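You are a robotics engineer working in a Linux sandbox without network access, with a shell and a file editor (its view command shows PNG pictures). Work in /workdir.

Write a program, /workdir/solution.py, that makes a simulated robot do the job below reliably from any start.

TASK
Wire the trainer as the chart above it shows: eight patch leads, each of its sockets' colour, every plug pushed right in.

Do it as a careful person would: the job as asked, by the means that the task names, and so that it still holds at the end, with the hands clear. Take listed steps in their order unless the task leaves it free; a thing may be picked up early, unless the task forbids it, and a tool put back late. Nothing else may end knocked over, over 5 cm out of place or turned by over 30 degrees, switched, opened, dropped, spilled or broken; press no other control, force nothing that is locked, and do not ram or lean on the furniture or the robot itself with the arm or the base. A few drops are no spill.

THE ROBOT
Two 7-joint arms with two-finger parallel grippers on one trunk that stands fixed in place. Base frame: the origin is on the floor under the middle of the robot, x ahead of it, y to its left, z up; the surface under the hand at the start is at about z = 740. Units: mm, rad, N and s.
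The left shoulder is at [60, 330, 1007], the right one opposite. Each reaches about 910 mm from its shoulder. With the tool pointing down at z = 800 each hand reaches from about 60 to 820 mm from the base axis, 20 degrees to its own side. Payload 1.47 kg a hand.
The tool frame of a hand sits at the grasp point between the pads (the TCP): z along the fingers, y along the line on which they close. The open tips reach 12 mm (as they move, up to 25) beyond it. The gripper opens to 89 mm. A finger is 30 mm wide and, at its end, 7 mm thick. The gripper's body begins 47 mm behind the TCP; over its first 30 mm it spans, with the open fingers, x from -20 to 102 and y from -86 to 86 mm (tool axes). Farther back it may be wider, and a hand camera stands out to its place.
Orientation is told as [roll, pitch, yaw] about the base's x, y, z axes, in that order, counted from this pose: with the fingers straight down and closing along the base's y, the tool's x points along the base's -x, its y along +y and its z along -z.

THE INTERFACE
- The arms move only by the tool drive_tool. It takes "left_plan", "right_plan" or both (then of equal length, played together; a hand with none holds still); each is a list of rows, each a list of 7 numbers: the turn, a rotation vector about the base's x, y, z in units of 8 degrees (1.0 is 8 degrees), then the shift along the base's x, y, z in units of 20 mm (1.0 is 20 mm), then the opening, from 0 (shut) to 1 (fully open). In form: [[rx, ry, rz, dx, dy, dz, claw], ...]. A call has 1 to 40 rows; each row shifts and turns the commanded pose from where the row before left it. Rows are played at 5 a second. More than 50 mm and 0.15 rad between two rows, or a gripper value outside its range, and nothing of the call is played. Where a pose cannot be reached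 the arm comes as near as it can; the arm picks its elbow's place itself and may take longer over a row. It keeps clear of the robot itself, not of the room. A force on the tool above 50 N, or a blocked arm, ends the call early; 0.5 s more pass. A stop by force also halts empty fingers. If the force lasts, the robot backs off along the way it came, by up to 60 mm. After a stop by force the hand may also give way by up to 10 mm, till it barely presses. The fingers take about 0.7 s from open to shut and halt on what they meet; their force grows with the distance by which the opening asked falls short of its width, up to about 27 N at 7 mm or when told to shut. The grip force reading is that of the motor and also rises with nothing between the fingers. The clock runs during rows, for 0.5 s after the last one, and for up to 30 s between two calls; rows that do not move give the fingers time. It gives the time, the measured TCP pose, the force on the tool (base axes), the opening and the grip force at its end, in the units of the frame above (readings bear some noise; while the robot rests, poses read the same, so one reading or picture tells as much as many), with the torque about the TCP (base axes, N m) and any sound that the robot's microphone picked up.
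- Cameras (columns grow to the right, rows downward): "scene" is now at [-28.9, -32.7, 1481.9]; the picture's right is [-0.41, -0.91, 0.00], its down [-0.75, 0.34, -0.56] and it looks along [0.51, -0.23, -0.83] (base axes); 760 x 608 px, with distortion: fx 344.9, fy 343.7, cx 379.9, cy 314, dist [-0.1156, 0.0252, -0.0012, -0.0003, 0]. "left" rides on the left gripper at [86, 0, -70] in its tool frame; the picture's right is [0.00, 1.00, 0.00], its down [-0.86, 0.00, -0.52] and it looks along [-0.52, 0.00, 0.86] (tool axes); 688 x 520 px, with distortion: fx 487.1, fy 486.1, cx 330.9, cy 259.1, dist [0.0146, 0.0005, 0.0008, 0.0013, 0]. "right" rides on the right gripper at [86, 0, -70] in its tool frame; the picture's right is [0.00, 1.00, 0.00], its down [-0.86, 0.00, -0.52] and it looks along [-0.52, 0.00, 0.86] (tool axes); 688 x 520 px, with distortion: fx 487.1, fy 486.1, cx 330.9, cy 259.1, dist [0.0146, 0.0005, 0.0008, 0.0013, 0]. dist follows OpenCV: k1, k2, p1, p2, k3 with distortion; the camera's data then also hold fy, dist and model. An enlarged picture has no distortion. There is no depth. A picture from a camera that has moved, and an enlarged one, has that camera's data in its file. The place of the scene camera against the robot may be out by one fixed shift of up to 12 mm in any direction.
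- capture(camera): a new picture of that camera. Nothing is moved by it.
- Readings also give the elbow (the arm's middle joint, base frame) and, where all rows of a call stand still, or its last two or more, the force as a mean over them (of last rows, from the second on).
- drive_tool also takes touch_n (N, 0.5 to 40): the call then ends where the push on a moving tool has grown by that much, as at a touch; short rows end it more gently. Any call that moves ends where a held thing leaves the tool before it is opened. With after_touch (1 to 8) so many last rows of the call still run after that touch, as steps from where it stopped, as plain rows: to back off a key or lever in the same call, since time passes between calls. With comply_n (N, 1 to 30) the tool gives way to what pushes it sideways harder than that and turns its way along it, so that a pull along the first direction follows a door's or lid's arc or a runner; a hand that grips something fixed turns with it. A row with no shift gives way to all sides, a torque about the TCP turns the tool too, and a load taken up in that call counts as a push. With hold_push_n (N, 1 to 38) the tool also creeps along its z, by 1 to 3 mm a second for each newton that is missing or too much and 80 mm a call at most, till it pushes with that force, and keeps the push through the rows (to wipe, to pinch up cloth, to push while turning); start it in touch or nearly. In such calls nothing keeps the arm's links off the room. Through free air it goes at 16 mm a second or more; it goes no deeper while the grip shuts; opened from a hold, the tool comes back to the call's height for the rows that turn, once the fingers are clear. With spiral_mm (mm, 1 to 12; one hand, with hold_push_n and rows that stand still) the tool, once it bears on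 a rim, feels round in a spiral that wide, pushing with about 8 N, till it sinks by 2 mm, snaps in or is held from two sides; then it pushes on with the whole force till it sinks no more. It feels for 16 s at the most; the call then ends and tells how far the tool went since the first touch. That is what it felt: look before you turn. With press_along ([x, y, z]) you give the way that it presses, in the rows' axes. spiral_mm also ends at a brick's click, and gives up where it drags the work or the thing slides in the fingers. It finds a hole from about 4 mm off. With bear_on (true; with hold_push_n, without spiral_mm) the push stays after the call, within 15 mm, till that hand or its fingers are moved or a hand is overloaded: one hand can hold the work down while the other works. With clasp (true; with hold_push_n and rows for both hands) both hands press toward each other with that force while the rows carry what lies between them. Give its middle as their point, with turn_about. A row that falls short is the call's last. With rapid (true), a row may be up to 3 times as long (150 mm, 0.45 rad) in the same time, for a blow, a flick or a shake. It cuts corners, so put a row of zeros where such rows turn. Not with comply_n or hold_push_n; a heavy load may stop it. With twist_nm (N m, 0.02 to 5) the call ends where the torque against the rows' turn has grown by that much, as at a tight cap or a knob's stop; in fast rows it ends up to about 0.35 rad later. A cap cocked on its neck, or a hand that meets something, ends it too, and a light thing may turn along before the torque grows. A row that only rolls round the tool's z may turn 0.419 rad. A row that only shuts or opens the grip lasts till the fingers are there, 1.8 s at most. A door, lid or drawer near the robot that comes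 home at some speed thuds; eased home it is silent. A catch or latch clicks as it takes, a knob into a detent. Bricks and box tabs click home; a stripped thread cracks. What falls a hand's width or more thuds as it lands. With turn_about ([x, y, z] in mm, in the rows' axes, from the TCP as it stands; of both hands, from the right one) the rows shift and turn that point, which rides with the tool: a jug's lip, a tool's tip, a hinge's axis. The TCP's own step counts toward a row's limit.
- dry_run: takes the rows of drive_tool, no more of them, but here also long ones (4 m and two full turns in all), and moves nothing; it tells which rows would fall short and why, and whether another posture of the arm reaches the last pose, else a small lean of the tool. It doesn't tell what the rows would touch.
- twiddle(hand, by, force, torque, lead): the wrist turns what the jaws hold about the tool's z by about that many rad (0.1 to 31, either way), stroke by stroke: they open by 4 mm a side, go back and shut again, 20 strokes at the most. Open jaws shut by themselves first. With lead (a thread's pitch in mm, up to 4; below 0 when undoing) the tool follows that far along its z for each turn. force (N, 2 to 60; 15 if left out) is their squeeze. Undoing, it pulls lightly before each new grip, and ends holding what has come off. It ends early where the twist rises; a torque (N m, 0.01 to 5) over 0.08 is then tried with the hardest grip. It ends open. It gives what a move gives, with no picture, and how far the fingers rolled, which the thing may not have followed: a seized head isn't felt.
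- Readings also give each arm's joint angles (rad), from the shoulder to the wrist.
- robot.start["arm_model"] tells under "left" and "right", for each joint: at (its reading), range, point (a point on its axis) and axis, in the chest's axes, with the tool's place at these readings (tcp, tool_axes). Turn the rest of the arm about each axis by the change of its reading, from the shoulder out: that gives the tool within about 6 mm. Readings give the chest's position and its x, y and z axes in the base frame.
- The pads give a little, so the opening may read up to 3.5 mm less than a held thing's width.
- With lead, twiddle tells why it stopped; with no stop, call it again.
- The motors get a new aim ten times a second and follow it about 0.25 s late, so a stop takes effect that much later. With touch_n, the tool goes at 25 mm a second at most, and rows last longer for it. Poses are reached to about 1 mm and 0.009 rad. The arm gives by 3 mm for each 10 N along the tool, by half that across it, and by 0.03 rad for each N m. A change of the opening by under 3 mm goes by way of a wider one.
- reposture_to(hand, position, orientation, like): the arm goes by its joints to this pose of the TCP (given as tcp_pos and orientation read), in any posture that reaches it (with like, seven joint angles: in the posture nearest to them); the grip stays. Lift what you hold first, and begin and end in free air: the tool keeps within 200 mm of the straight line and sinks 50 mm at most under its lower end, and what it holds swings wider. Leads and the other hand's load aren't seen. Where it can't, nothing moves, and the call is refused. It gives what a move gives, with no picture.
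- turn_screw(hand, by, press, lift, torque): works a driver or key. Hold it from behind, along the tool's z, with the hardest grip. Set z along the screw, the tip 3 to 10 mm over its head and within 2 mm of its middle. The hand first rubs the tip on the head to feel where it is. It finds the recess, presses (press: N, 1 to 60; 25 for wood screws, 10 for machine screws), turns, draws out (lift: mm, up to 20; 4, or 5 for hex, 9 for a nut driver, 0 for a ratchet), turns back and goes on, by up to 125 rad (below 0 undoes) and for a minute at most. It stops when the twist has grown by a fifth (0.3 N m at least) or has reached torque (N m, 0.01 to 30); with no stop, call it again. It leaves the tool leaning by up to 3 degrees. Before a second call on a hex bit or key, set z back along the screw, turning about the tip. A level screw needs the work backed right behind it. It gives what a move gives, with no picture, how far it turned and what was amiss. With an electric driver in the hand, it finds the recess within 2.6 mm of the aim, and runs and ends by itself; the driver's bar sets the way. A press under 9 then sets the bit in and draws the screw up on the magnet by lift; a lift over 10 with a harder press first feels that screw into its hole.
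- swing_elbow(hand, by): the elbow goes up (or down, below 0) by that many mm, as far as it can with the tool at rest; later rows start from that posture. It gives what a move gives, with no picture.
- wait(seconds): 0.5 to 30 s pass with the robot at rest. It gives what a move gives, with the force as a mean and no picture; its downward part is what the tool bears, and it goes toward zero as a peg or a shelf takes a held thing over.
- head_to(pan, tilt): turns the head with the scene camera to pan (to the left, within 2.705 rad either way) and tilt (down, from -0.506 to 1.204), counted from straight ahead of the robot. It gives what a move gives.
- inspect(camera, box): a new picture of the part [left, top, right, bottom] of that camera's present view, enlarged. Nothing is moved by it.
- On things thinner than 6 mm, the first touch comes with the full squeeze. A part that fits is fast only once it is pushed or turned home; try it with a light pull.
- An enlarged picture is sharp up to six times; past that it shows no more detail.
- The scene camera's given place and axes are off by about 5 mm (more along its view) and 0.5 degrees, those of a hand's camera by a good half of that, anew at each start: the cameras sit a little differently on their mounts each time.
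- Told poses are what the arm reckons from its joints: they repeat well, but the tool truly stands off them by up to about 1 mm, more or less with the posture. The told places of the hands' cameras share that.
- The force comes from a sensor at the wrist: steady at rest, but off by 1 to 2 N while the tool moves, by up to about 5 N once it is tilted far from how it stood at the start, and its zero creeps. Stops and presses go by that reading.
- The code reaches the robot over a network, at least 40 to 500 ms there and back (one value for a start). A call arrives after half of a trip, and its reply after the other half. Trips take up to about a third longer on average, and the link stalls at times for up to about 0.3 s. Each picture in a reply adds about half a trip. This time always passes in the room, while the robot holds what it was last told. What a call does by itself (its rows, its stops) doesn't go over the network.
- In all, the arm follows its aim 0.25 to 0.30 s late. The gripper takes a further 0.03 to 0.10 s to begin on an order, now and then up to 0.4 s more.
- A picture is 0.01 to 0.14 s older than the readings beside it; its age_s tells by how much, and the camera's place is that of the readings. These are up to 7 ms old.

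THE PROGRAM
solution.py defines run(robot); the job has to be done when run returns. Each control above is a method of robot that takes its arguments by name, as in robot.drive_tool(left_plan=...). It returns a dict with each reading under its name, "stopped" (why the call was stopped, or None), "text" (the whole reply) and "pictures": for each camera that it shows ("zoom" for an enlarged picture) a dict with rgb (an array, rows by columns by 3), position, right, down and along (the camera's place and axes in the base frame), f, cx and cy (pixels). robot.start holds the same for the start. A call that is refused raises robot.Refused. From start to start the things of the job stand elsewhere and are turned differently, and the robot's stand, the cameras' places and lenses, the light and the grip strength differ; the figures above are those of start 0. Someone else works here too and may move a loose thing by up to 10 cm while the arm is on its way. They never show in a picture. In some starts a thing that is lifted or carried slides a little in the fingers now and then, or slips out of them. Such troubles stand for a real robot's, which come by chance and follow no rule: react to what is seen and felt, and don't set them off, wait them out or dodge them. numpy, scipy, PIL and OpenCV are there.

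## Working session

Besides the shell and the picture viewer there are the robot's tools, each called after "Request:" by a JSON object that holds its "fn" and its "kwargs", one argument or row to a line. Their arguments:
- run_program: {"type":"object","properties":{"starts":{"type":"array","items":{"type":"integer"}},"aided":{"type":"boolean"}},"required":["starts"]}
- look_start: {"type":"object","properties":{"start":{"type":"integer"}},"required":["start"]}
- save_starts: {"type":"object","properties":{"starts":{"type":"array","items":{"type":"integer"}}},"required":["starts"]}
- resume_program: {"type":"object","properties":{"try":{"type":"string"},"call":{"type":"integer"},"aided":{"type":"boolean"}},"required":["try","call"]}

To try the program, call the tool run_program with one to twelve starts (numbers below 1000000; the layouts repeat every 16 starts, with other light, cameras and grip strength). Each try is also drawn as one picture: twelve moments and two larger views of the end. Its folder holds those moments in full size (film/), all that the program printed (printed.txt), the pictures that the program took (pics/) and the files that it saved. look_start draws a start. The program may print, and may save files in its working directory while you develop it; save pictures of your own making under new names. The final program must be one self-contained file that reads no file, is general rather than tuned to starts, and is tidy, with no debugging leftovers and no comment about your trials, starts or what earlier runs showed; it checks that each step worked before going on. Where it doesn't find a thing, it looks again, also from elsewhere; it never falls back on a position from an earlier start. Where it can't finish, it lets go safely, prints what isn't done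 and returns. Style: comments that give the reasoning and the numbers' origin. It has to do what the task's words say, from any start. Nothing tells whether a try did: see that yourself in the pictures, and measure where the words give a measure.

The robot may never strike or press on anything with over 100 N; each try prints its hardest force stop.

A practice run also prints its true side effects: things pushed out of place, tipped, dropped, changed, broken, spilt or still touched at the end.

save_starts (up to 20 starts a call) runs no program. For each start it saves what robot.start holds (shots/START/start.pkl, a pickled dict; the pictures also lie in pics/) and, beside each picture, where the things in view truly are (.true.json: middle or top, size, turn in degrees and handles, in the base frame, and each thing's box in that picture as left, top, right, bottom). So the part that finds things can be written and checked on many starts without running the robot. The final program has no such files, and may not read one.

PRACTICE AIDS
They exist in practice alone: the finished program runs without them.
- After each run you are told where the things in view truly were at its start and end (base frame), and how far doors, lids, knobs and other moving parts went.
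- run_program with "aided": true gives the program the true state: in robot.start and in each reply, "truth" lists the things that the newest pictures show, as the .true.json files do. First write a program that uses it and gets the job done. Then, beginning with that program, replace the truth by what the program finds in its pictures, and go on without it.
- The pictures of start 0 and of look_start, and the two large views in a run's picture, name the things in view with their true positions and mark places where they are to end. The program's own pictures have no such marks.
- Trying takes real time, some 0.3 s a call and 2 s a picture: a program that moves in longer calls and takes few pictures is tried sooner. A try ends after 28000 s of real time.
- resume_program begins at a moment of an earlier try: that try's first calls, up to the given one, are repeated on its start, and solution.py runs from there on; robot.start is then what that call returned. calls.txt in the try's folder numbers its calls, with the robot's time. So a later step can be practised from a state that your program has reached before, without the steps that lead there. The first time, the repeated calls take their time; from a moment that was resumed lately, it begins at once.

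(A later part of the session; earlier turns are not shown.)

```bash
cd /workdir && sed -n 331,600p src/60_job.py; cat dev/devlib.py dev/e9.py dev/sum.sh dev/pv.py dev/off.py
```

```text
        ways = [way for way in (self.way_in(socket, hand) for hand in (first, OTHER[first])) if way]
        if not ways:
            raise Setback("neither hand can get at socket %d" % socket)
        return ways

    def carry_poses(self, grasp, way):
        """From the bench over the cords and the plugs to a socket's standoff."""
        bench, held = self.bench, usual_hold(None)
        standoff, tip = way.standoff(held), held.at(-PIN_LEN)
        start, goal = bench.local(grasp[0] + grasp[1] @ tip), bench.local(standoff[0] + standoff[1] @ tip)
        half = line_of_poses(grasp, standoff, np.inf, angle_between(grasp[1], standoff[1]) / 1.99)[0][1]
        return [shifted(grasp, 40 * UP),
                (bench.point([min(start[0] + 40, -120), (start[1] + goal[1]) / 2, 175]) - half @ tip, half),
                (bench.point([goal[0] - 40, goal[1], 192]) - standoff[1] @ tip, standoff[1]), standoff]

    def ways_to_carry(self, plug, way):
        return self.ways_to_take(way.hand, plug, lambda g: self.carry_poses(g, way) + way.in_and_out(usual_hold(None))[1:])

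    def plan_laying(self, way, second, colour):
        """Where to lay the lead's free plug on the way to the first socket: on bare bench in front of
        the trainer, and along it, so that it can be taken to the second. Returns the plug as it is to
        lie, the tool's poses from over its touching down on, and postures and costs for the first."""
        bench, held, side = self.bench, usual_hold(colour), np.sign(way.azimuth)
        room, same = self.litter.room(), self.litter.room([colour])
        end = bench.local(way.standoff(held)[0])[1] - 24 * side
        loops = bench.local(np.array(self.rig.loops).reshape(-1, 3))
        options = []
        for x, toward, lean, far in itertools.product((-150, -170, -190), (1, -1), (0, 15), (70, 100, 130)):
            pin = turn(UP, toward * lean) @ [0, toward, 0]
            tail = np.array([x, end + toward * far, BODY_R])
            plug = Plug(colour, bench.point(tail + PLUG_LEN * pin), bench.way(pin))
            cells = self.litter.index(bench, plug.at(np.arange(-30, 70, 10)))
            hand_room = np.linalg.norm(tail + np.outer([0, -50, -100], pin)[:, None] + 60 * UP - loops, axis=2).min(initial=200)
            options.append((max(0, 45 - room[cells].min()) / 12 + max(0, 70 - same[cells].min()) / 25
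                            + max(0, 110 - hand_room) / 25 + abs(far - 110) / 60 + abs(x + 170) / 40
                            + max(0, BENCH_FRONT + 60 - (tail + 58 * pin)[0]) / 15, tail, pin, plug))
        best = None
        for cost, tail, pin, plug in sorted(options, key=lambda o: o[0]):
            if best and cost > best[0] - 0.3:
                break
            # The cord arcs out of the held plug, and hangs 40 mm beyond its tail and 35 mm away from
            # the hand. Once the free pin is down the hand goes on sideways, which lays the plug flat.
            poses = [way.standoff(held)] + [
                pin_pose(held, bench.point(spot * [1, 1, 0] + [40, 35 * side, height] - (PIN_LEN + PLUG_LEN) * FACE_N),
                         -way.out, way.back)
                for spot, height in ((tail - 90 * pin, HANG - 128), (tail + 58 * pin, HANG), (tail + 58 * pin, HANG + 30))]
            ways, costs = self.rig.chains(way.hand, poses, 2.0)
            if len(ways):
                cost += (costs.min() + self.ways_to_carry(plug, second)[1].min(initial=10)) / 2
                if best is None or cost < best[0]:
                    best = (cost, plug, poses[::-1], ways[:, -1], costs)
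        if best is None:
            raise Setback("no place to lay the lead")
        DEV_log("lay", round(best[0], 1), bench.local(best[1].face), best[1].pin)  # DEV
        return best[1:]

    def hangs_free(self, positions, axes, edge):
        """Whether a lead that hangs from the tool at these poses is clear of the trainer, and at
        least `edge` inside the bench's front edge, in case it should slip."""
        held = usual_hold(None)
        x, y, z = self.bench.local(positions + axes @ held.at(PLUG_LEN) - 45 * (axes @ held.pin) * [1, 1, 0]).T
        return (z > HANG - 10) & ((x < BOX_FRONT - 30) | (np.abs(y) > BOX_SIDE + 15)) & (x > BENCH_FRONT + edge)

    def lay_and_insert(self, way, second):
        """With the lead hanging from the hand: lay its free plug down and put the held one in."""
        rig = self.rig
        self.check_hold(way.hand)
        plug, poses, postures, costs = self.plan_laying(way, second, self.held.colour)
        rules = [lambda p, a: self.hangs_free(p, a, 25), lambda p, a: self.hangs_free(p, a, -40), None]
        if all(rig.travel(way.hand, postures, costs, allowed) is None for allowed in rules):
            raise Setback("the lead couldn't be carried to the trainer")
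        self.go(way.hand, poses[1:], 110)
        self.laid[way.socket] = plug
        self.insert(way)

    def line_up(self, way):
        """From the standoff, measure the socket and how the plug sits in the fingers."""
        rig, hand = self.rig, way.hand
        bench, held = self.near.get(hand, self.bench), None
        free = [s for s in range(16) if s not in self.plugged and np.linalg.norm(SOCKETS[s] - SOCKETS[way.socket]) < 130]
        # The lead's own cord may hide the socket; a step to the side uncovers it.
        for aside in (0, 13, -13):
            self.go(hand, [way.standoff(self.held, aside)], 80)
            self.check_hold(hand)
            view = rig.look(hand)
            held = held or gripped_plug(view, rig.pose(hand), usual_hold(self.held.colour))
            rings = ring_pixels(view, bench, self.colours, free)
            if rings:
                bench = self.near[hand] = refit_bench(bench, [(view, rings)], free_yaw=False)
            way.hole = bench.point(SOCKETS[way.socket])
            if way.socket in rings:
                way.hole = view.on_plane(rings[way.socket], way.hole, way.out)[0]
            DEV_log("rings", list(rings), "bench", bench.origin - self.bench.origin, "hole", way.hole - bench.point(SOCKETS[way.socket]))  # DEV
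            if held and (way.socket in rings or len(rings) > 3):
                break
        if held is None or not 48 < slant_of(held) < 76 or not len(
                rig.chains(hand, way.in_and_out(held), 0.0, [rig.joints(hand)])[1]):
            raise Setback("the %s plug sits badly in the fingers" % self.held.colour)
        self.held = held

    def tip(self, way):
        """The held pin's tip from the socket's mouth: how deep in, how far back, how far aside."""
        position, axes = self.rig.pose(way.hand)
        return np.array([-way.out, way.back, way.aside]) @ (position + axes @ self.held.at(-PIN_LEN) - way.hole)

    def probe(self, way, hops):
        """Feel for the socket at each of the offsets in turn. Returns the one at which the pin went in.
        The pin is lifted between tries, since sliding it over the face turns the plug in the fingers."""
        rig, hand, clear = self.rig, way.hand, 9.0
        for hop in hops:
            self.go(hand, [way.pose(self.held, clear, *hop)], 60)
            before = self.tip(way)  # DEV
            # A pin that misses stops dead at the face; one that is in slides on with 2 to 3 N.
            rig.drive(hand, [way.pose(self.held, -9, *hop)], 9, touch_n=6.0)
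            DEV_log("probe", hop, "from", before, "to", self.tip(way), "F", np.array([-way.out, way.back, way.aside]) @ rig.force(hand))  # DEV
            self.check_hold(hand)
            if self.tip(way)[0] > 5:
                return hop
            clear = 4.5 - self.tip(way)[0]
            self.go(hand, [way.pose(self.held, clear, *hop)], 40)
        return None

    def insert(self, way):
        """From the standoff: put the held plug right in and let go."""
        rig, hand = self.rig, way.hand
        rounds = ([(1.8, 0), (-1.8, 0), (0, 1.8), (0, -1.8)], [(1.6, 1.6), (-1.6, -1.6), (1.6, -1.6), (-1.6, 1.6)],
                  [(3.5, 0), (-3.5, 0), (0, 3.5), (0, -3.5)])
        for hops, push in zip(rounds, (20.0, 24.0, 28.0)):
            self.line_up(way)
            hop = self.probe(way, [(0, 0)] + hops)
            if hop is None:
                continue
            # The last 5 mm take about 10 N; with 20 N the plug's body is on the face.
            snapped = rig.heard("snap")
            rig.drive(hand, [way.pose(self.held, -PIN_LEN - 14, *hop)], 8, touch_n=push)
            DEV_log("push", rig.heard("snap"), self.tip(way), "F", np.array([-way.out, way.back, way.aside]) @ rig.force(hand))  # DEV
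            if snapped or rig.heard("snap") or self.tip(way)[0] > PIN_LEN:
                break
            self.go(hand, [way.pose(self.held, 9, *hop)], 25)
        else:
            raise Setback("the pin didn't go into socket %d" % way.socket)
        rig.grip(hand, RELEASE)
        self.plugged.add(way.socket)
        seen, clear = way.way_out(rig.aim[hand])
        self.go(hand, [seen], 90)
        rig.look(hand)  # DEV
        self.go(hand, [clear], 130, opening=OPEN)

    # ---- one lead ----

    def first_end(self, lower, upper):
        colour = self.colours[lower]
        way = self.ways_in(lower, HANDS[int(SOCKETS[lower, 1] < 0)])[0]
        second = self.ways_in(upper, way.hand)[0]
        then = self.rig.chains(way.hand, way.in_and_out(usual_hold(colour)), 2.0)[0][:, 0]
        self.take_lead(way.hand, colour, then)
        self.lay_and_insert(way, second)

    def free_plug(self, anchor):
        """The loose end of the lead that is in a socket, or None. Other plugs of its colour may lie
        near it: it is the one that wasn't there before, and to which the colour runs on from the socket."""
        expected, before = self.laid[anchor], list(self.litter.plugs)
        seated = Plug(expected.colour, self.bench.point(SOCKETS[anchor]), self.bench.way(-FACE_N))
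        middle = self.bench.local((seated.at(PLUG_LEN) + 2 * expected.face) / 3)[:2]
        looks = ((middle, 350, (10, 25)), (middle, 440, (30, 15)), ((-110, SOCKETS[anchor, 1]), 470, (10, 25)))
        for hand, (spot, distance, tilts) in itertools.product(self.at_work(), looks):
            self.begin(hand)
            view, found = self.survey(hand, spot, distance, tilts=tilts)
            found = [p for p in found if p.colour == seated.colour and p.outline > 0.5
                     and np.linalg.norm(p.at(PLUG_LEN) - seated.at(PLUG_LEN)) < CORD_LEN + 10]
            signs = [tied + all(np.linalg.norm(p.face - q.face) > 12 or p.pin @ q.pin < 0.9
                                for q in before if q.colour == p.colour)
                     for p, tied in zip(found, tied_to(view, seated, found))]
            DEV_log("free plug signs", signs)  # DEV
            if any(signs):
                return min((p for p, n in zip(found, signs) if n == max(signs)),
                           key=lambda p: np.linalg.norm(p.face - expected.face) + 100 * (1 - p.outline))
        return None

    def second_end(self, anchor, socket):
        plug = self.free_plug(anchor)
        if plug is None:
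            raise Setback("the lead's free plug isn't in sight")
        DEV_log("free plug", self.bench.local(plug.face), plug.pin, "planned", self.bench.local(self.laid[anchor].face), self.laid[anchor].pin)  # DEV
        self.laid[anchor] = plug
        self.litter.plugs.remove(plug)
        options = self.ways_in(socket, self.at_work()[0])
        for way in options:
            ways, costs = self.ways_to_carry(plug, way)
            if costs.min(initial=np.inf) < 9:
                self.take(way.hand, plug, ways, costs)
                self.go(way.hand, self.carry_poses(self.rig.aim[way.hand], way), 130)
                self.insert(way)
                return
        for way, hand in itertools.product(options, self.at_work()):
            place = self.move_plug(hand, plug, self.spots_below(anchor),
                                   lambda p: self.ways_to_carry(p, way)[1].min(initial=np.inf) < 6)
            if place:
                self.laid[anchor] = place
                raise Setback("the free plug had to be turned first")
        raise Setback("the free plug can't be taken")

    def get_clear(self, lower):
        """After a setback: put down what is held, and take the fingers out of the leads."""
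        rig = self.rig
        for hand in set(HANDS) - rig.parked:
            if self.holding(hand):
                self.laid[lower] = self.set_aside(hand, lower)
            pose = rig.pose(hand)
            if self.bench.gap(pose[0]) < 70:
                rig.drive(hand, [shifted(pose, -50 * pose[1][:, 2] + 10 * UP), shifted(pose, -60 * pose[1][:, 2] + 60 * UP)], 80)

    def wire(self, upper, lower):
        for _ in range(6):
            try:
                if lower not in self.plugged:
                    self.first_end(lower, upper)
                if upper not in self.plugged:
                    self.second_end(lower, upper)
                break
            except Setback as setback:
                DEV_log("SETBACK", setback)  # DEV
                self.get_clear(lower)
        if {upper, lower} <= self.plugged:
            del self.laid[lower]
            self.rig.loops.append(self.bench.point((SOCKETS[upper] + SOCKETS[lower]) / 2 + [-85, 0, 25]))

    def run(self):
        self.find_bench()
        self.learn_chart()
        self.begin("left")
        self.survey("left", (-80, 230))
        # Each hand fills its half of the lower row from the middle outward, so that it always
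        # comes in over empty sockets.
        for upper, lower in sorted(self.pairs, key=lambda p: (SOCKETS[p[1], 1] > 0, abs(SOCKETS[p[1], 1]))):
            DEV_log("=== lead", upper, lower)  # DEV
            self.wire(upper, lower)
            DEV_shot(self)  # DEV
        for hand in HANDS:
            self.park(hand)
        DEV_shot(self)  # DEV


def run(robot):
    Job(robot).run()
import time, pickle
np.set_printoptions(precision=2, suppress=True, linewidth=170)
DEV = {"t": time.time(), "t0": time.time(), "n": 0, "verbose": True}
def DEV_log(*a):
    with open(DEV.get("file", "log.txt"), "a") as f: print(f"[{DEV['n']} {DEV.get('clock', 0):.0f}s {time.time()-DEV['t0']:.0f}r]", *a, file=f)
def DEV_call(rig, name, args, reply):
    DEV["n"] += 1; DEV["name"]=name; t = time.time(); c = rig.now.get("clock", 0)
    if reply.get("pictures"):
        keep = {k: v for k, v in rig.now.items() if k not in ("pictures", "arm_model", "text")}
        keep["pictures"] = {k: {**p, "rgb": cv2.imencode(".jpg", p["rgb"][..., ::-1], [1, 97, cv2.IMWRITE_JPEG_SAMPLING_FACTOR, cv2.IMWRITE_JPEG_SAMPLING_FACTOR_444])[1]} for k, p in reply["pictures"].items()}
        keep["mounts"] = {h: (m.eye, m.axes) for h, m in getattr(rig, "mounts", {}).items()}
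        b = getattr(rig, "bench", None); keep["bench"] = b and (b.origin, b.yaw)
        pickle.dump(keep, open(f"c{DEV['n']:04d}.pkl", "wb"))
    if DEV["verbose"] or reply.get("stopped"):
        h = args.get("hand") or ("left" if "left_plan" in args else "right" if "right_plan" in args else None)
        if h: DEV_log("   ", name, h, f"{c-DEV.get('clock',0):.1f}s {t-DEV['t']:.1f}r", rig.pose(h)[0], "F", rig.force(h), "w", rig.width(h), "q", rig.joints(h), (reply.get("stopped") or "").replace("the force on the tool changed by as much as was asked; the commanded pose now lies on the row's line, as far along as the tool got","TOUCH")[:300],
            [l for l in reply.get("text","").splitlines() if not l.startswith(("left_","right_","chest","head ","clock","truth","stopped"))] or "")
    DEV["t"] = t; DEV["clock"] = c
def DEV_err(rig,hand):
    p,a=rig.pose(hand); q,b=rig.aim[hand]
    with open("err.txt","a") as f: print(DEV['n'],DEV['name'],*(p-q).round(2),round(np.degrees(angle_between(a,b)),2),round(float(np.linalg.norm(rig.force(hand))),1),int(bool(rig.now.get("stopped"))),file=f)
def DEV_shot(job):
    rig=job.rig
    if "box" not in DEV:
        v=View(rig.picture("scene")); uv=v.project(job.bench.point([[x,y,z] for x,z in ((-260,0),(70,180)) for y in (-330,330)]))
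        DEV["box"]=[*np.maximum(uv.min(0),0),*np.minimum(uv.max(0),v.size)]
    rig.zoom(DEV["box"]); DEV_log("shot")
class Done(Exception): pass
def sample(self,hand,n,tag):
    rig=self.rig; p,a=rig.pose(hand); tail=p+a@usual_hold(None).at(PLUG_LEN); out=[]; t0=rig.now["clock"]
    for k in range(n):
        r=rig.robot.capture(camera="scene"); t=[np.array(x["centre"]) for x in r["truth"] if x["name"]==self.held.colour+" plug"]
        t=[c for c in t if c[2]>752 and np.linalg.norm(c-tail)>100]
        if t: out.append((r["clock"]-t0,*(t[0]-tail)))
    DEV_log(tag,hand," ".join("%.1f:(%d,%d,%d)"%o for o in out))
def lay_and_insert(self,way,second):
    rig=self.rig; hand=way.hand
    sample(self,hand,5,"lifted")
    plug, poses, postures, costs = self.plan_laying(way, second, self.held.colour)
    rules = [lambda p, a: self.hangs_free(p, a, 25), lambda p, a: self.hangs_free(p, a, -40), None]
    all(rig.travel(way.hand, postures, costs, allowed) is None for allowed in rules)
    sample(self,hand,7,"arrived")
    rig.call("wait",seconds=6); sample(self,hand,6,"waited")
    top=rig.aim[hand]
    rig.drive(hand,[shifted(top,-70*UP)],50); rig.drive(hand,[top],35); sample(self,hand,6,"dabbed")
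    self.go(way.hand, poses[1:], 110)
    DEV_log("planned",self.bench.local(plug.face),plug.pin); self.laid[way.socket]=plug
    self.insert(way)
    p=self.free_plug(way.socket); DEV_log("found",p and (self.bench.local(p.face),p.pin))
    raise Done
Job.lay_and_insert=lay_and_insert
def run(robot):
    job=Job(robot)
    job.find_bench(); job.learn_chart()
    for u,l in ((6,15),(0,9)):
        try: job.wire(u,l)
        except Done: pass
#!/bin/bash
# sum.sh run start [pattern]
grep -v -e "     reposture_to" -e "     drive_tool" /workdir/runs/$(printf %03d $1)_start$2/log.txt | grep -E "${3:-.}" | cut -c1-${4:-190}
# pv.py cols width run:start:call ... -> tmp/a.png
exec(open('/workdir/dev/off.py').read())
c,w=int(sys.argv[1]),int(sys.argv[2]); ims=[]
for a in sys.argv[3:]:
    r,s,n=map(int,a.split(':'))
    fs=sorted(glob.glob(f'/workdir/runs/{r:03d}_start{s}/c*.pkl')); ns=[int(f[-8:-4]) for f in fs]; n=max(k for k in ns if k<=n)
    v,pose,b,st=load(r,n,s); im=v.rgb[...,::-1].copy()
    if pose is not None: im=im[::-1,::-1].copy()
    h=int(w*520/688); k=min(w/im.shape[1],h/im.shape[0]); im=cv2.resize(im,None,fx=k,fy=k,interpolation=cv2.INTER_AREA)
    o=np.zeros((h,w,3),np.uint8); o[:im.shape[0],:im.shape[1]]=im[:h,:w]; cv2.putText(o,f'{r}:{s}:{n}',(4,14),0,0.5,(0,0,255),1); ims.append(o)
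while len(ims)%c: ims.append(ims[0]*0)
cv2.imwrite('/workdir/tmp/a.png',np.vstack([np.hstack(ims[i:i+c]) for i in range(0,len(ims),c)]))
import glob,sys,os
for _f in sorted(glob.glob('/workdir/src/*.py')): exec(compile(open(_f).read(),_f,'exec'))
exec(open('/workdir/dev/devlib.py').read())
def load(run,n,st="*"):
    s=pickle.load(open(glob.glob(f'/workdir/runs/{run:03d}_start{st}/c{n:04d}.pkl')[0],'rb')); (cam,p),=s['pictures'].items(); p['rgb']=cv2.imdecode(p['rgb'],1)[...,::-1].copy(); v=View(p); pose=None
    if cam in HANDS:
        pose=(np.array(s[cam+'_tcp_pos']),Rotation.from_euler('xyz',s[cam+'_orientation']).as_matrix()@TOOL_DOWN)
        if cam in s['mounts']: m=Mount(p,pose); m.eye,m.axes=s['mounts'][cam]; v=m.view(p,pose,s[cam+'_grip_width'])
    return v,pose,(Bench(*s['bench']) if s['bench'] else None),s
def start(s): return pickle.load(open(f'/workdir/shots/{s}/start.pkl','rb'))
DEV['file']='/dev/stdout'

cols=[{'r':'red','b':'blue','y':'yellow','g':'green'}[k] for k in 'rbyyygggbryygygg']
def draw(v,plugs,mask=None,k=1):
    im=v.rgb[...,::-1].copy()
    if mask is not None: im[mask>0]=im[mask>0]//2
    im=cv2.resize(im,None,fx=k,fy=k,interpolation=cv2.INTER_CUBIC)
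    P=lambda p:((v.project(p)+0.5)*k-0.5)
    for p in plugs:
        cv2.polylines(im,[(cv2.convexHull(P(p.rims()).astype(np.float32))*16).astype(np.int32)],True,(255,0,255),1,cv2.LINE_AA,4)
        a,b=P(p.at(np.array([0,-16.]))).astype(int); cv2.line(im,tuple(a),tuple(b),(255,255,0),1); cv2.putText(im,'%.2f'%p.outline,tuple(b),0,0.4,(0,0,0),1)
    return im
```

```bash
cd /workdir && for s in 5 9 4; do echo "== $s"; dev/sum.sh 13 $s | head -60; done; ls runs/013_start5 runs/013_start5/film
```

```text
== 5
[5 4s 9r] bench [503.64  58.68 739.2 ] 0.006576670871521874
[10 13s 21r] way in 15 right 0.0 -80
[10 13s 21r] way in 15 left 0.1 80
[10 13s 21r] way in 6 right 0.1 -33
[10 13s 22r] way in 6 left 0.1 33
[12 15s 26r] survey [ -40 -290] y(-10,-266) 0.93 c0 y(-48,-264) 0.94 c0 g(-199,-216) 0.94 c0 g(-126,-174) 0.96 c0 g(107,-255) 0.93 c0 g(-88,-172) 0.96 c0 g(76,-277) 0.95 c0 g(-162,-222) 0.95
[15 22s 36r] close look [1.77 1.4  0.  ] 0.7125 crowding 0
[17 26s 39r] touch True [ 0.46 -0.34  1.04]
[19 30s 59r] lifted right 
[19 30s 62r] lay 4.5 [-150.   -357.28    6.5 ] [ 0. -1.  0.]
[20 36s 75r] refused it found no way there; nothing moved
[20 36s 76r] refused it found no way there; nothing moved
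[20 36s 77r] refused it found no way there; nothing moved
[20 36s 78r] refused it found no way there; nothing moved
[22 40s 88r] refused it found no way there; nothing moved
[25 46s 120r] arrived right 
[26 53s 148r] waited right 
[28 58s 172r] dabbed right 
[29 63s 181r] planned [-150.   -357.28    6.5 ] [ 0. -1.  0.]
[31 63s 185r] gripped front -1.8 (42) rear 1.0 (0.133)
[31 63s 185r] rings [5, 6, 7, 12, 13, 14, 15] bench [1.8  1.9  1.88] hole [0.02 0.06 0.02]
[33 68s 197r] probe (0, 0) from [-9.13  0.13 -0.04] to [ 8.41 -1.09 -0.31] F [-1.41 -0.2  -1.69]
[34 71s 204r] push True [17.7  -1.35 -0.  ] F [-1.34  0.01 -1.08]
[41 80s 220r] survey [-120. -287.] y(-9,-266) 0.94 c18 y(-47,-264) 0.80 c68 g(-199,-216) 0.89 c0 g(-162,-222) 0.94 c0
[41 80s 220r] free plug signs [0, 0]
[43 82s 224r] survey [-120. -287.] y(-10,-267) 0.82 c30 y(-48,-265) 0.94 c39 g(-162,-223) 0.96 c0 g(-200,-217) 0.96 c0 g(74,-277) 0.94 c0 g(105,-256) 0.95 c0
[43 82s 224r] free plug signs [0, 0, 0, 0]
[45 84s 229r] survey [-110. -147.] r(-167,120) 0.91 c0 r(-138,144) 0.88 c0 y(-9,-267) 0.85 c20 y(-47,-265) 0.93 c50 g(-64,-363) 0.97 c1 g(-200,-217) 0.96 c0 g(-162,-224) 0.96 c0
[45 84s 229r] free plug signs [1, 0, 0]
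[45 84s 229r] found (array([ -64.99, -363.85,    6.5 ]), array([-0.26, -0.97,  0.  ]))
[45 84s 229r] way in 9 left 0.0 80
[45 84s 229r] way in 9 right 0.0 -80
[45 84s 229r] way in 0 left 0.1 33
[45 84s 229r] way in 0 right 0.1 -33
[49 93s 241r] survey [-40 290] r(-138,144) 0.95 c0 r(-167,119) 0.94 c0 y(-91,230) 0.95 c0 y(-55,221) 0.95 c0 y(-222,266) 0.91 c0 y(-184,270) 0.94 c0 b(163,225) 0.93 c0 b(126,228) 0.93 c0
[53 100s 250r] close look [3.23 0.05 0.  ] 0.75 crowding 0
[55 104s 254r] touch True [0.41 0.13 1.04]
== 9
[5 10s 14r] bench [604.8  -40.5  740.07] 0.17045152498738678
[10 22s 30r] way in 15 right 0.0 -80
[10 22s 30r] way in 15 left 0.0 80
[10 22s 30r] way in 6 right 0.1 -33
[10 22s 30r] way in 6 left 0.5 40
[12 26s 36r] survey [ -40 -290] y(-15,-262) 0.95 c0 y(-53,-267) 0.95 c0 g(-177,-167) 0.96 c0 g(-214,-267) 0.94 c0 g(95,-262) 0.96 c0 g(64,-284) 0.96 c0 g(-139,-165) 0.96 c0 g(-176,-269) 0.80
[15 33s 45r] close look [1.1  0.99 0.  ] 0.7125 crowding 0
[17 38s 50r] touch True [-0.15 -0.14  0.08]
[19 42s 72r] lifted right 
[19 42s 74r] lay 5.3 [-170.    -13.28    6.5 ] [-0.  1.  0.]
[21 54s 117r] arrived right 
[22 64s 142r] waited right 
[24 73s 170r] dabbed right 
[25 79s 178r] planned [-170.    -13.28    6.5 ] [-0.  1.  0.]
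[27 80s 182r] gripped front -0.0 (57) rear -1.6 (0.159)
[27 80s 182r] rings [5, 6, 7, 12, 13, 14] bench [0.94 0.77 1.6 ] hole [0. 0. 0.]
[29 86s 192r] probe (0, 0) from [-9.16 -0.62 -0.14] to [ 8.18 -1.58 -0.99] F [-3.11 -1.39 -1.48]
[30 89s 200r] push True [17.72 -1.78 -1.07] F [-3.11 -0.38 -1.51]
[36 97s 212r] survey [-133.  -58.] r(-125,116) 0.86 c0 r(-92,114) 0.84 c0 y(-14,-260) 0.93 c0 y(-52,-263) 0.65 c0 g(-159,0) 0.93 c0
[36 97s 212r] free plug signs [2]
[36 97s 212r] found (array([-159.37,    0.52,    6.5 ]), array([0.01, 1.  , 0.  ]))
[36 97s 212r] way in 9 left 0.1 80
[36 97s 212r] way in 9 right 0.0 -80
[36 97s 212r] way in 0 left 0.1 33
[36 97s 212r] way in 0 right 0.3 -40
[40 112s 230r] survey [-40 290] r(-91,114) 0.96 c0 r(-124,116) 0.97 c0 y(-40,208) 0.96 c70 y(-83,235) 0.95 c81 y(-2,208) 0.96 c0 y(-121,234) 0.95 c2 b(73,240) 0.95 c0 b(35,240) 0.94 c0
[43 120s 240r] close look [-0.42  2.54  0.  ] 0.8625 crowding 0
[45 125s 243r] touch True [ 0.21  0.3  -0.32]
== 4
[5 4s 7r] bench [555.52 110.34 739.69] -0.05614150207697324
[10 12s 20r] way in 15 right 0.1 -80
[10 12s 20r] way in 15 left 0.1 80
[10 12s 20r] way in 6 right 0.1 -33
[10 12s 20r] way in 6 left 0.1 33
[12 16s 25r] survey [ -40 -290] y(-13,-269) 0.94 c0 y(-51,-273) 0.94 c0 g(-193,-166) 0.96 c0 g(-156,-157) 0.96 c0 g(70,-279) 0.95 c0 g(32,-283) 0.95 c0 g(-102,-228) 0.72 c33 g(-140,-227) 0.8
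[15 25s 37r] close look [-1.8   0.96  0.  ] 0.7625 crowding 0
[17 29s 40r] touch True [-0.12  0.18  0.76]
[19 32s 62r] lifted right 
[19 32s 64r] lay 2.0 [-190.   -327.28    6.5 ] [-0. -1.  0.]
[20 38s 75r] refused it found no way there; nothing moved
[20 38s 75r] refused it found no way there; nothing moved
[20 38s 76r] refused it found no way there; nothing moved
[20 38s 77r] refused it found no way there; nothing moved
[23 43s 102r] arrived right 
[24 50s 128r] waited right 
[26 56s 152r] dabbed right 
[27 61s 163r] planned [-190.   -327.28    6.5 ] [-0. -1.  0.]
[29 62s 166r] gripped front -1.9 (81) rear -1.0 (0.152)
[29 62s 167r] rings [5, 6, 7, 12, 13, 14] bench [-0.44  1.    1.81] hole [0. 0. 0.]
[31 67s 178r] probe (0, 0) from [-9.09  1.15  0.15] to [ 7.43 -0.86 -0.54] F [-3.68 -1.55 -0.73]
[32 70s 185r] push True [18.42 -2.04 -0.34] F [-1.98 -1.03 -1.25]
[39 79s 199r] survey [-146. -267.] g(-140,-231) 0.91 c54 g(-92,-233) 0.76 c23 g(-168,-356) 0.81 c31
[39 79s 199r] free plug signs [0, 0, 1]
[39 79s 199r] found (array([-168.92, -356.86,    6.5 ]), array([-0.76, -0.65,  0.  ]))
[39 79s 199r] way in 9 left 0.0 80
[39 79s 199r] way in 9 right 0.0 -80
[39 79s 199r] way in 0 left 0.1 33
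[39 79s 200r] way in 0 right 0.6 -47
[42 84s 207r] survey [-40 290] r(-115,142) 0.96 c0 r(-90,130) 0.96 c3 y(-97,226) 0.96 c80 y(-134,218) 0.96 c0 y(-208,133) 0.94 c0 y(-171,140) 0.95 c0 b(24,280) 0.95 c0 b(61,270) 0.94 c0
[45 90s 215r] close look [-0.48  0.39  0.  ] 0.825 crowding 0
[47 94s 218r] touch True [-0.29 -0.1   0.76]
runs/013_start5:
c0001.pkl
c0002.pkl
c0005.pkl
c0009.pkl
c0010.pkl
c0012.pkl
c0015.pkl
c0031.pkl
c0037.pkl
c0041.pkl
c0043.pkl
c0045.pkl
c0049.pkl
c0053.pkl
calls.txt
err.txt
film
film.png
log.txt
pics
printed.txt
solution.py

runs/013_start5/film:
00_0s.png
01_30s.png
02_30s.png
03_42s.png
04_46s.png
05_47s.png
06_53s.png
07_54s.png
08_59s.png
09_71s.png
10_91s.png
11_107s.png
```

```bash
cd /workdir && dev/sum.sh 12 9 | head -150
```

```text
[5 10s 20r] bench [604.4  -39.58 739.05] 0.543219912811012
[12 29s 47r] survey [-80 230] r(-86,107) 0.96 c0 r(-123,115) 0.97 c0 y(-81,234) 0.94 c91 y(0,207) 0.95 c0 y(-38,207) 0.95 c76 y(-119,233) 0.94 c2 b(75,238) 0.94 c0 b(37,238) 0.93 c0
[12 29s 47r] === lead 7 12
[12 29s 47r] way in 12 right 0.0 -80
[12 29s 47r] way in 12 left 0.0 80
[12 29s 47r] way in 7 right 0.1 -33
[12 29s 47r] way in 7 left 0.6 47
[16 40s 64r] survey [ -40 -290] y(-55,-268) 0.94 c0 y(-18,-263) 0.93 c0 g(-179,-167) 0.96 c0 g(-141,-166) 0.95 c0 g(92,-264) 0.95 c0 g(-217,-267) 0.93 c0 g(61,-286) 0.96 c0 g(-180,-268) 0.57
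[19 46s 72r] close look [ 1.65 -1.28  0.  ] 0.8 crowding 0
[21 51s 76r] touch True [0.46 0.24 0.6 ]
[23 55s 88r] lay 5.2 [-180.87   81.29    6.5 ] [-0.27  0.96  0.  ]
[30 75s 138r] gripped front -1.3 (89) rear 0.3 (0.172)
[30 75s 138r] rings [2, 3, 4, 5, 9, 10, 11] bench [ 1.97 -0.51  2.21] hole [0. 0. 0.]
[32 81s 148r] probe (0, 0) from [-9.18 -1.03 -0.47] to [ 8.02 -0.89 -0.26] F [-3.9   0.72 -0.92]
[33 84s 156r] push True [16.7  -2.54 -0.57] F [-2.12 -0.32 -1.09]
[39 92s 170r] survey [-140.   47.] r(-122,116) 0.82 c0 y(-37,208) 0.85 c83 y(-80,235) 0.89 c92 y(-118,235) 0.90 c1 y(0,210) 0.74 c0 g(-148,51) 0.93 c0 b(39,239) 0.81 c0
[39 92s 170r] free plug signs [1]
[39 92s 170r] free plug [-148.12   51.14    6.5 ] [-0.95  0.3   0.  ] planned [-180.87   81.29    6.5 ] [-0.27  0.96  0.  ]
[39 92s 170r] way in 7 right 0.1 -33
[39 92s 171r] way in 7 left 0.6 47
[39 92s 172r] move plug green [-148.12   51.14    6.5 ] to [-170.    99.     6.5] [0.3  0.95 0.  ] {'slant': 90, 'twist': 0} 0.0
[42 101s 183r] close look [-1.52  0.05  0.  ] 0.6625 crowding 0
[44 106s 188r] touch True [ 0.02 -0.01  1.85]
[49 117s 211r] SETBACK the free plug had to be turned first
[51 124s 221r] survey [-133.   59.] r(-123,117) 0.85 c0 y(-120,236) 0.89 c1 y(-38,209) 0.86 c81 y(-82,236) 0.86 c94 y(-1,210) 0.80 c0 g(-177,100) 0.86 c0 b(37,242) 0.69 c0
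[51 124s 221r] free plug signs [1]
[51 124s 221r] free plug [-177.59  100.67    6.5 ] [-0.18  0.98  0.  ] planned [-170.    99.     6.5] [0.3  0.95 0.  ]
[51 124s 221r] way in 7 right 0.1 -33
[51 124s 221r] way in 7 left 0.6 47
[55 138s 237r] close look [0.97 1.47 0.  ] 0.7375 crowding 0
[57 142s 242r] touch True [0.   0.15 0.4 ]
[61 149s 261r] gripped front -1.9 (60) rear -1.0 (0.066)
[61 149s 262r] rings [5, 7, 13, 14, 15] bench [ 0.93 -0.27 -0.05] hole [-0.09 -0.12 -0.09]
[63 155s 273r] probe (0, 0) from [-9.03 -0.62 -0.26] to [ 8.78 -0.96 -0.38] F [-2.48 -0.76 -1.37]
[64 158s 280r] push True [17.24 -0.76 -0.5 ] F [-3.61 -0.18 -0.07]
[70 164s 295r] shot
[70 164s 295r] === lead 3 13
[70 164s 295r] way in 13 right 0.0 -80
[70 164s 295r] way in 13 left 2.7 33
[70 164s 295r] way in 3 right 0.1 -33
[70 164s 295r] way in 3 left 0.1 33
[73 174s 307r] survey [ -40 -290] y(-54,-266) 0.96 c0 y(-17,-261) 0.94 c0 g(-178,-266) 0.95 c0 g(94,-262) 0.91 c0 g(63,-284) 0.93 c0 g(-216,-264) 0.93 c0
[75 178s 313r] close look [ 1.54 -0.6   0.  ] 0.7625 crowding 0
[77 183s 318r] touch True [0.   0.63 1.3 ]
[79 187s 328r] lay 2.8 [-170.   -213.28    6.5 ] [ 0.01 -1.    0.  ]
[83 198s 356r] gripped front -1.8 (75) rear -1.1 (0.162)
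[83 198s 357r] rings [3, 4, 5, 6, 10, 11] bench [ 1.43 -0.13  2.36] hole [0. 0. 0.]
[85 203s 369r] probe (0, 0) from [-9.4   0.94 -0.39] to [ 7.38 -1.3  -0.59] F [-4.31 -0.49 -0.27]
[86 206s 379r] push False [15.64 -2.13 -0.65] F [-3.75  0.6  -1.04]
[89 210s 392r] gripped front -3.5 (73) rear -0.3 (0.182)
[89 210s 392r] rings [3, 4, 5, 6, 10, 11] bench [ 1.54 -0.21  2.87] hole [0. 0. 0.]
[91 215s 407r] probe (0, 0) from [-9.08  0.4  -0.44] to [ 8.75 -1.23 -1.24] F [-3.25 -1.06 -0.67]
[92 219s 418r] push True [17.36 -3.83 -0.98] F [-6.1   2.86 -0.81]
[99 228s 437r] survey [-133. -163.] y(-139,-234) 0.90 c0 g(-176,-268) 0.80 c0 g(-214,-266) 0.82 c0
[99 228s 437r] free plug signs [2]
[99 228s 437r] free plug [-139.01 -234.6     6.5 ] [ 0.01 -1.    0.  ] planned [-170.   -213.28    6.5 ] [ 0.01 -1.    0.  ]
[99 228s 437r] way in 3 right 0.1 -33
[99 228s 437r] way in 3 left 0.2 33
[101 233s 444r] close look [ 0.22 -0.66  0.  ] 0.8375 crowding 0
[103 238s 448r] touch True [-0.77  0.56  1.2 ]
[107 244s 463r] gripped front -0.7 (65) rear -0.8 (0.094)
[107 244s 464r] rings [0, 1, 2, 3, 4, 5, 9, 10, 11] bench [ 1.38 -0.52  1.39] hole [-0.07 -0.01 -0.07]
[109 250s 475r] probe (0, 0) from [-8.72 -0.09  0.32] to [ 9.41 -0.31  0.05] F [-3.68  0.47 -0.74]
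[110 253s 483r] push True [17.32 -0.28  0.56] F [-1.55  0.06  0.17]
[115 258s 492r] shot
[115 258s 492r] === lead 5 14
[115 258s 492r] way in 14 right 0.0 -80
[115 258s 492r] way in 14 left 3.0 25
[115 258s 492r] way in 5 right 0.1 -33
[115 258s 492r] way in 5 left 0.3 40
[117 261s 497r] survey [ -40 -290] g(-176,-267) 0.94 c0 g(-214,-266) 0.94 c0 g(97,-263) 0.95 c0 g(66,-284) 0.94 c0
[119 268s 506r] close look [-0.34 -1.69  0.  ] 0.8125 crowding 0
[121 273s 510r] touch True [ 0.22 -0.18  1.5 ]
[123 277s 518r] lay 0.2 [-170.   -285.28    6.5 ] [ 0.01 -1.    0.  ]
[127 289s 546r] gripped front -1.5 (90) rear -0.4 (0.191)
[127 289s 546r] rings [4, 5, 6] bench [ 0.84 -0.27  2.53] hole [0. 0. 0.]
[129 290s 551r] rings [4, 5, 6, 11, 14] bench [0.87 0.2  2.81] hole [ 0.05 -0.06  0.05]
[131 296s 563r] probe (0, 0) from [-9.52 -0.52 -0.41] to [ 7.92 -0.36 -0.  ] F [-3.24 -1.15  1.07]
[132 299s 573r] push True [18.05 -0.95 -0.56] F [-3.74 -0.68 -0.81]
[139 308s 591r] survey [-133. -225.] g(-153,-266) 0.90 c0
[139 308s 591r] free plug signs [2]
[139 308s 591r] free plug [-153.35 -266.44    6.5 ] [-0.06 -1.    0.  ] planned [-170.   -285.28    6.5 ] [ 0.01 -1.    0.  ]
[139 308s 591r] way in 5 right 0.1 -33
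[139 308s 591r] way in 5 left 0.3 40
[141 313s 597r] close look [ 0.44 -2.73  0.  ] 0.7125 crowding 0
[143 318s 601r] touch True [-0.05  0.35  1.4 ]
[147 324s 618r] gripped front -1.9 (85) rear -0.9 (0.087)
[147 324s 618r] rings [2, 4, 5, 6, 11, 15] bench [ 1.57 -1.06  1.14] hole [-0.   -0.15 -0.01]
[149 329s 630r] probe (0, 0) from [-8.42 -0.07  0.8 ] to [ 9.33 -0.87  0.46] F [-3.17 -1.5   0.37]
[150 333s 638r] push True [18.6  -0.69  0.69] F [-4.1   0.56 -0.09]
[155 338s 647r] shot
[155 338s 647r] === lead 6 15
[155 338s 647r] way in 15 right 0.0 -80
[155 338s 647r] way in 15 left 3.1 40
[155 338s 647r] way in 6 right 0.4 -33
[155 338s 647r] way in 6 left 1.5 40
[157 340s 652r] survey [ -40 -290] g(65,-284) 0.95 c0 g(96,-263) 0.95 c0
[157 340s 652r] move plug green [  65.63 -284.83    6.5 ] to [  20.  -280.     6.5] [-0.26  0.97  0.  ] {'slant': 75, 'twist': 0} 0.20062687656029932
[159 347s 661r] close look [ 0.24 -1.88  0.  ] 0.825 crowding 0
[161 352s 665r] touch True [ 0.19 -0.27  0.72]
[166 361s 680r] SETBACK a lead had to be moved first
[166 361s 680r] way in 15 right 0.0 -80
[166 361s 680r] way in 15 left 3.1 40
[166 361s 680r] way in 6 right 0.4 -33
[166 361s 680r] way in 6 left 1.5 40
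[168 367s 689r] survey [ -40 -290] g(18,-278) 0.95 c0 g(102,-258) 0.95 c0
[170 374s 698r] close look [ 0.22 -1.01  0.  ] 0.8125 crowding 0
[172 379s 702r] touch True [-0.17 -0.08  0.7 ]
[174 383s 711r] lay 0.2 [-170.   -327.28    6.5 ] [ 0.01 -1.    0.  ]
[179 395s 742r] gripped front -0.5 (65) rear -0.7 (0.160)
[179 395s 742r] rings [6] bench [ 1.7  -0.19  2.74] hole [0. 0. 0.]
[181 397s 746r] rings [6, 15] bench [ 1.46 -0.37  2.41] hole [ 0.03 -0.08  0.03]
[183 402s 758r] probe (0, 0) from [-9.4   0.39 -0.43] to [ 8.78 -0.91 -0.37] F [-3.32 -0.63 -0.53]
[184 406s 765r] push True [17.77 -1.15 -0.4 ] F [-1.12 -1.13  1.07]
[190 413s 777r] survey [-133. -267.] g(-156,-299) 0.89 c0
[190 413s 777r] free plug signs [2]
[190 413s 777r] free plug [-156.44 -299.22    6.5 ] [-0.54 -0.84  0.  ] planned [-170.   -327.28    6.5 ] [ 0.01 -1.    0.  ]
[190 413s 777r] way in 6 right 0.4 -33
[190 413s 778r] way in 6 left 1.5 40
[192 418s 784r] close look [-0.26 -1.78  0.  ] 0.725 crowding 0
[194 423s 790r] touch True [-0.05 -0.56  1.2 ]
[198 430s 810r] gripped front -2.4 (87) rear -1.5 (0.094)
[198 430s 810r] rings [4] bench [ 1.06 -1.31  1.52] hole [0. 0. 0.]
[200 432s 815r] rings [4, 6] bench [ 1.27 -1.01  1.1 ] hole [-0.03  0.01 -0.03]
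[202 437s 824r] probe (0, 0) from [-8.52 -0.37 -0.31] to [ 8.73 -0.8   0.29] F [-3.17 -0.77  1.07]
[203 441s 830r] push True [19.81 -0.84  0.43] F [-2.32  0.39  2.41]
[208 446s 836r] shot
[208 446s 836r] === lead 2 11
[208 446s 837r] way in 11 left 0.0 80
[208 446s 837r] way in 11 right 3.1 -40
[208 446s 837r] way in 2 left 0.1 33
[208 446s 837r] way in 2 right 0.6 -33
[211 455s 846r] survey [-40 290] r(-85,107) 0.97 c0 r(-122,115) 0.97 c0 y(-37,207) 0.96 c72 y(-81,235) 0.93 c87 y(-119,234) 0.96 c1 y(0,207) 0.93 c0 b(38,237) 0.65 c0 b(76,237) 0.65 c0
[213 459s 851r] close look [ 0.54 -0.53  0.  ] 0.8875 crowding 2
[215 464s 854r] touch True [-0.2   0.56  1.7 ]
[217 468s 863r] lay 0.4 [-170.    201.28    6.5 ] [-0.01  1.    0.  ]
[217 468s 864r] refused it found no way there; nothing moved
[219 473s 871r] refused it found no way there; nothing moved
[219 473s 872r] refused it found no way there; nothing moved
[219 473s 873r] refused it found no way there; nothing moved
[219 473s 874r] refused it found no way there; nothing moved
[225 485s 894r] gripped front -0.7 (72) rear -1.5 (0.113)
[225 485s 894r] rings [2, 4, 11] bench [ 2.73 -0.04  0.47] hole [0.11 0.23 0.11]
[227 490s 905r] probe (0, 0) from [-8.37  0.6  -0.59] to [ 8.21 -1.45  0.94] F [-2.84 -1.77  0.99]
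[228 494s 911r] push True [16.55 -2.35  0.96] F [-1.98 -0.87  1.  ]
[235 504s 926r] survey [-133.  141.] r(-86,107) 0.91 c0 r(-123,115) 0.88 c0 y(-185,205) 0.90 c0
[235 504s 926r] free plug signs [2]
[235 504s 926r] free plug [-185.35  205.79    6.5 ] [-0.41  0.91  0.  ] planned [-170.    201.28    6.5 ] [-0.01  1.    0.  ]
[235 504s 926r] way in 2 left 0.1 33
[235 504s 927r] way in 2 right 0.5 -33
```

```bash
cd /workdir && ls runs/012_start9 | tail -20; ls runs/012_start9/film; cat runs/012_start9/printed.txt | tail -5; python dev/pv.py 2 760 12:9:999 12:5:999 13:5:45 13:4:39
```

```text
c0377.pkl
c0389.pkl
c0391.pkl
c0397.pkl
c0401.pkl
c0403.pkl
c0413.pkl
c0416.pkl
c0422.pkl
c0428.pkl
c0430.pkl
c0432.pkl
calls.txt
err.txt
film
film.png
log.txt
pics
printed.txt
solution.py
00_0s.png
01_40s.png
02_69s.png
03_103s.png
04_158s.png
05_219s.png
06_277s.png
07_387s.png
08_537s.png
09_705s.png
10_786s.png
11_918s.png
```

View /workdir/tmp/a.png

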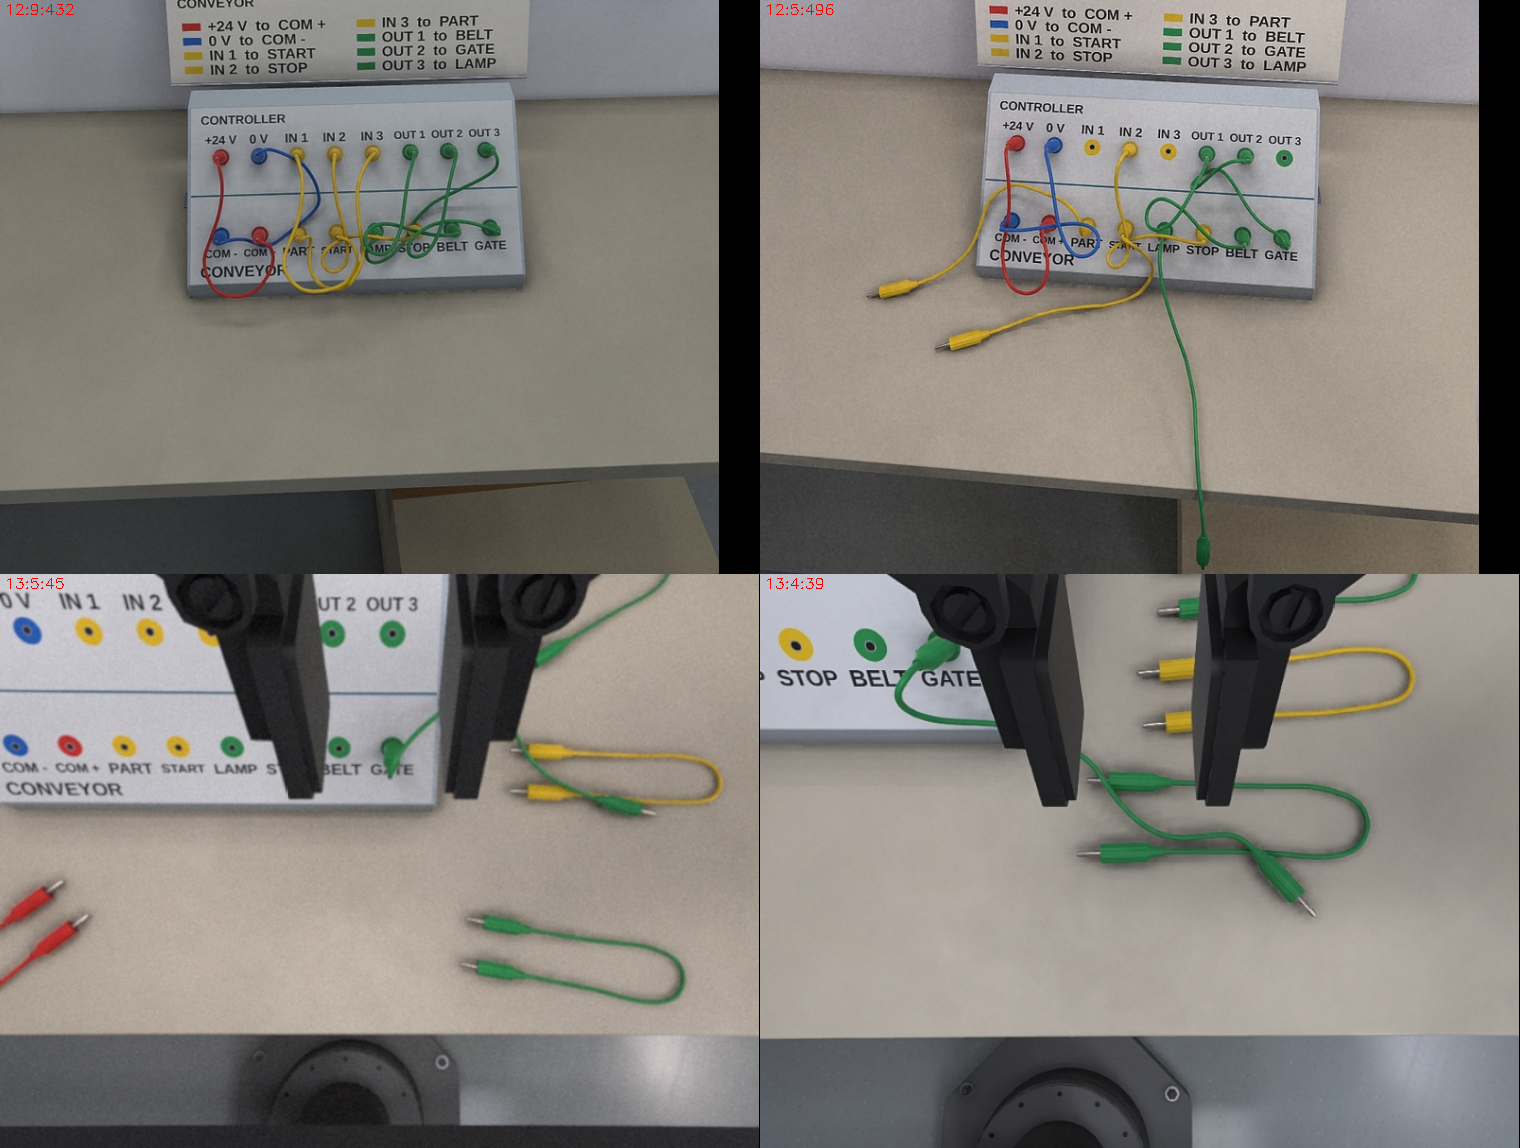

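View /workdir/runs/012_start9/film.png

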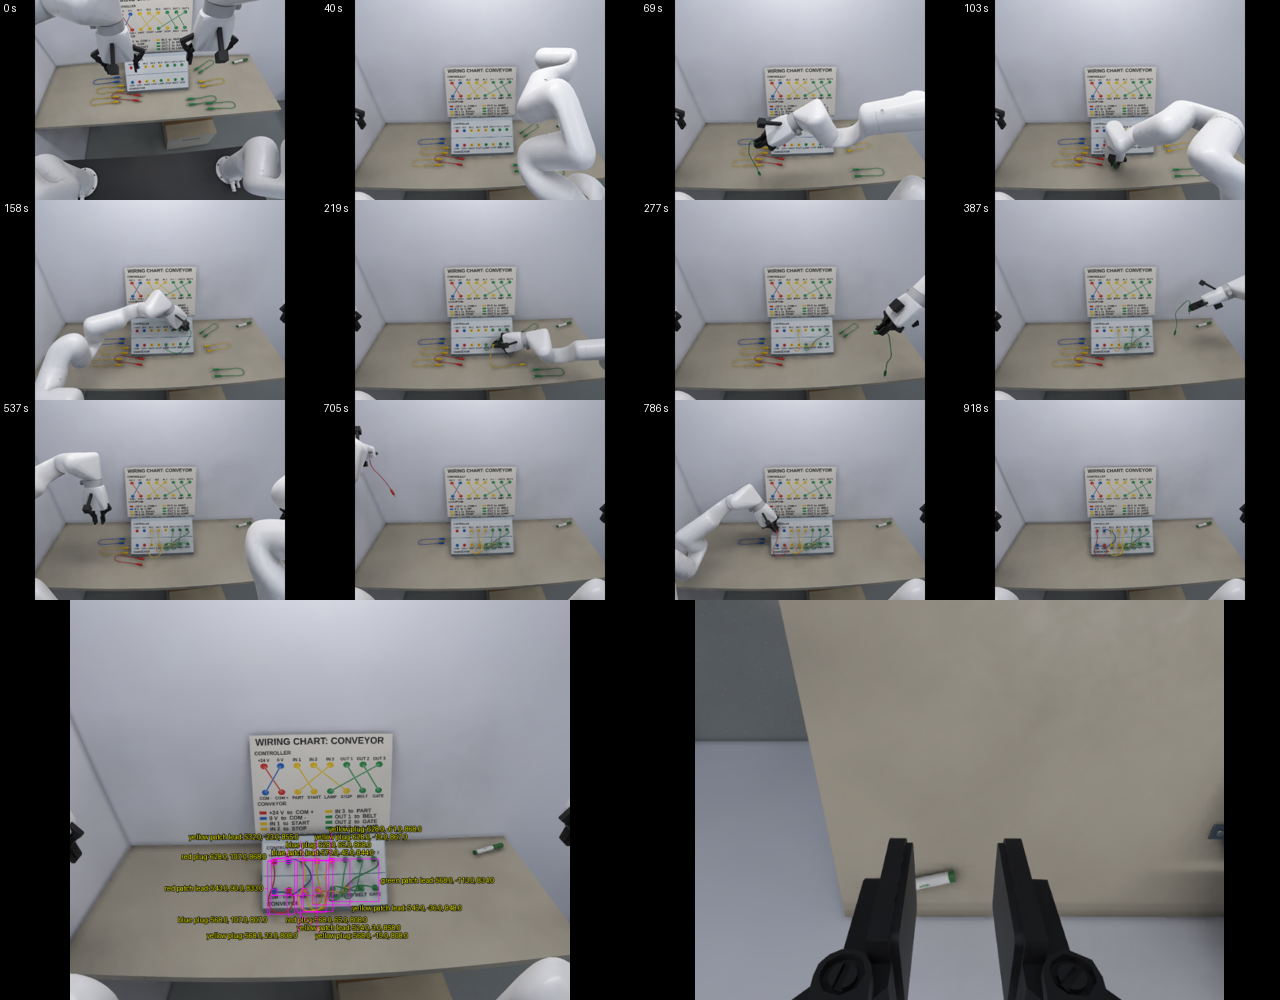

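```bash
cd /workdir && python - <<'E'
import cv2,numpy as np
ims=[cv2.imread(f'runs/013_start5/film/{n}.png') for n in ('02_30s','03_42s','05_47s','07_54s','08_59s','09_71s')]
print(ims[0].shape)
ims=[cv2.resize(i[200:560,330:760],None,fx=1.2,fy=1.2,interpolation=cv2.INTER_CUBIC) for i in ims]
cv2.imwrite('tmp/a.png',np.vstack([np.hstack(ims[:3]),np.hstack(ims[3:])]))
E
```

```text
(400, 640, 3)
```

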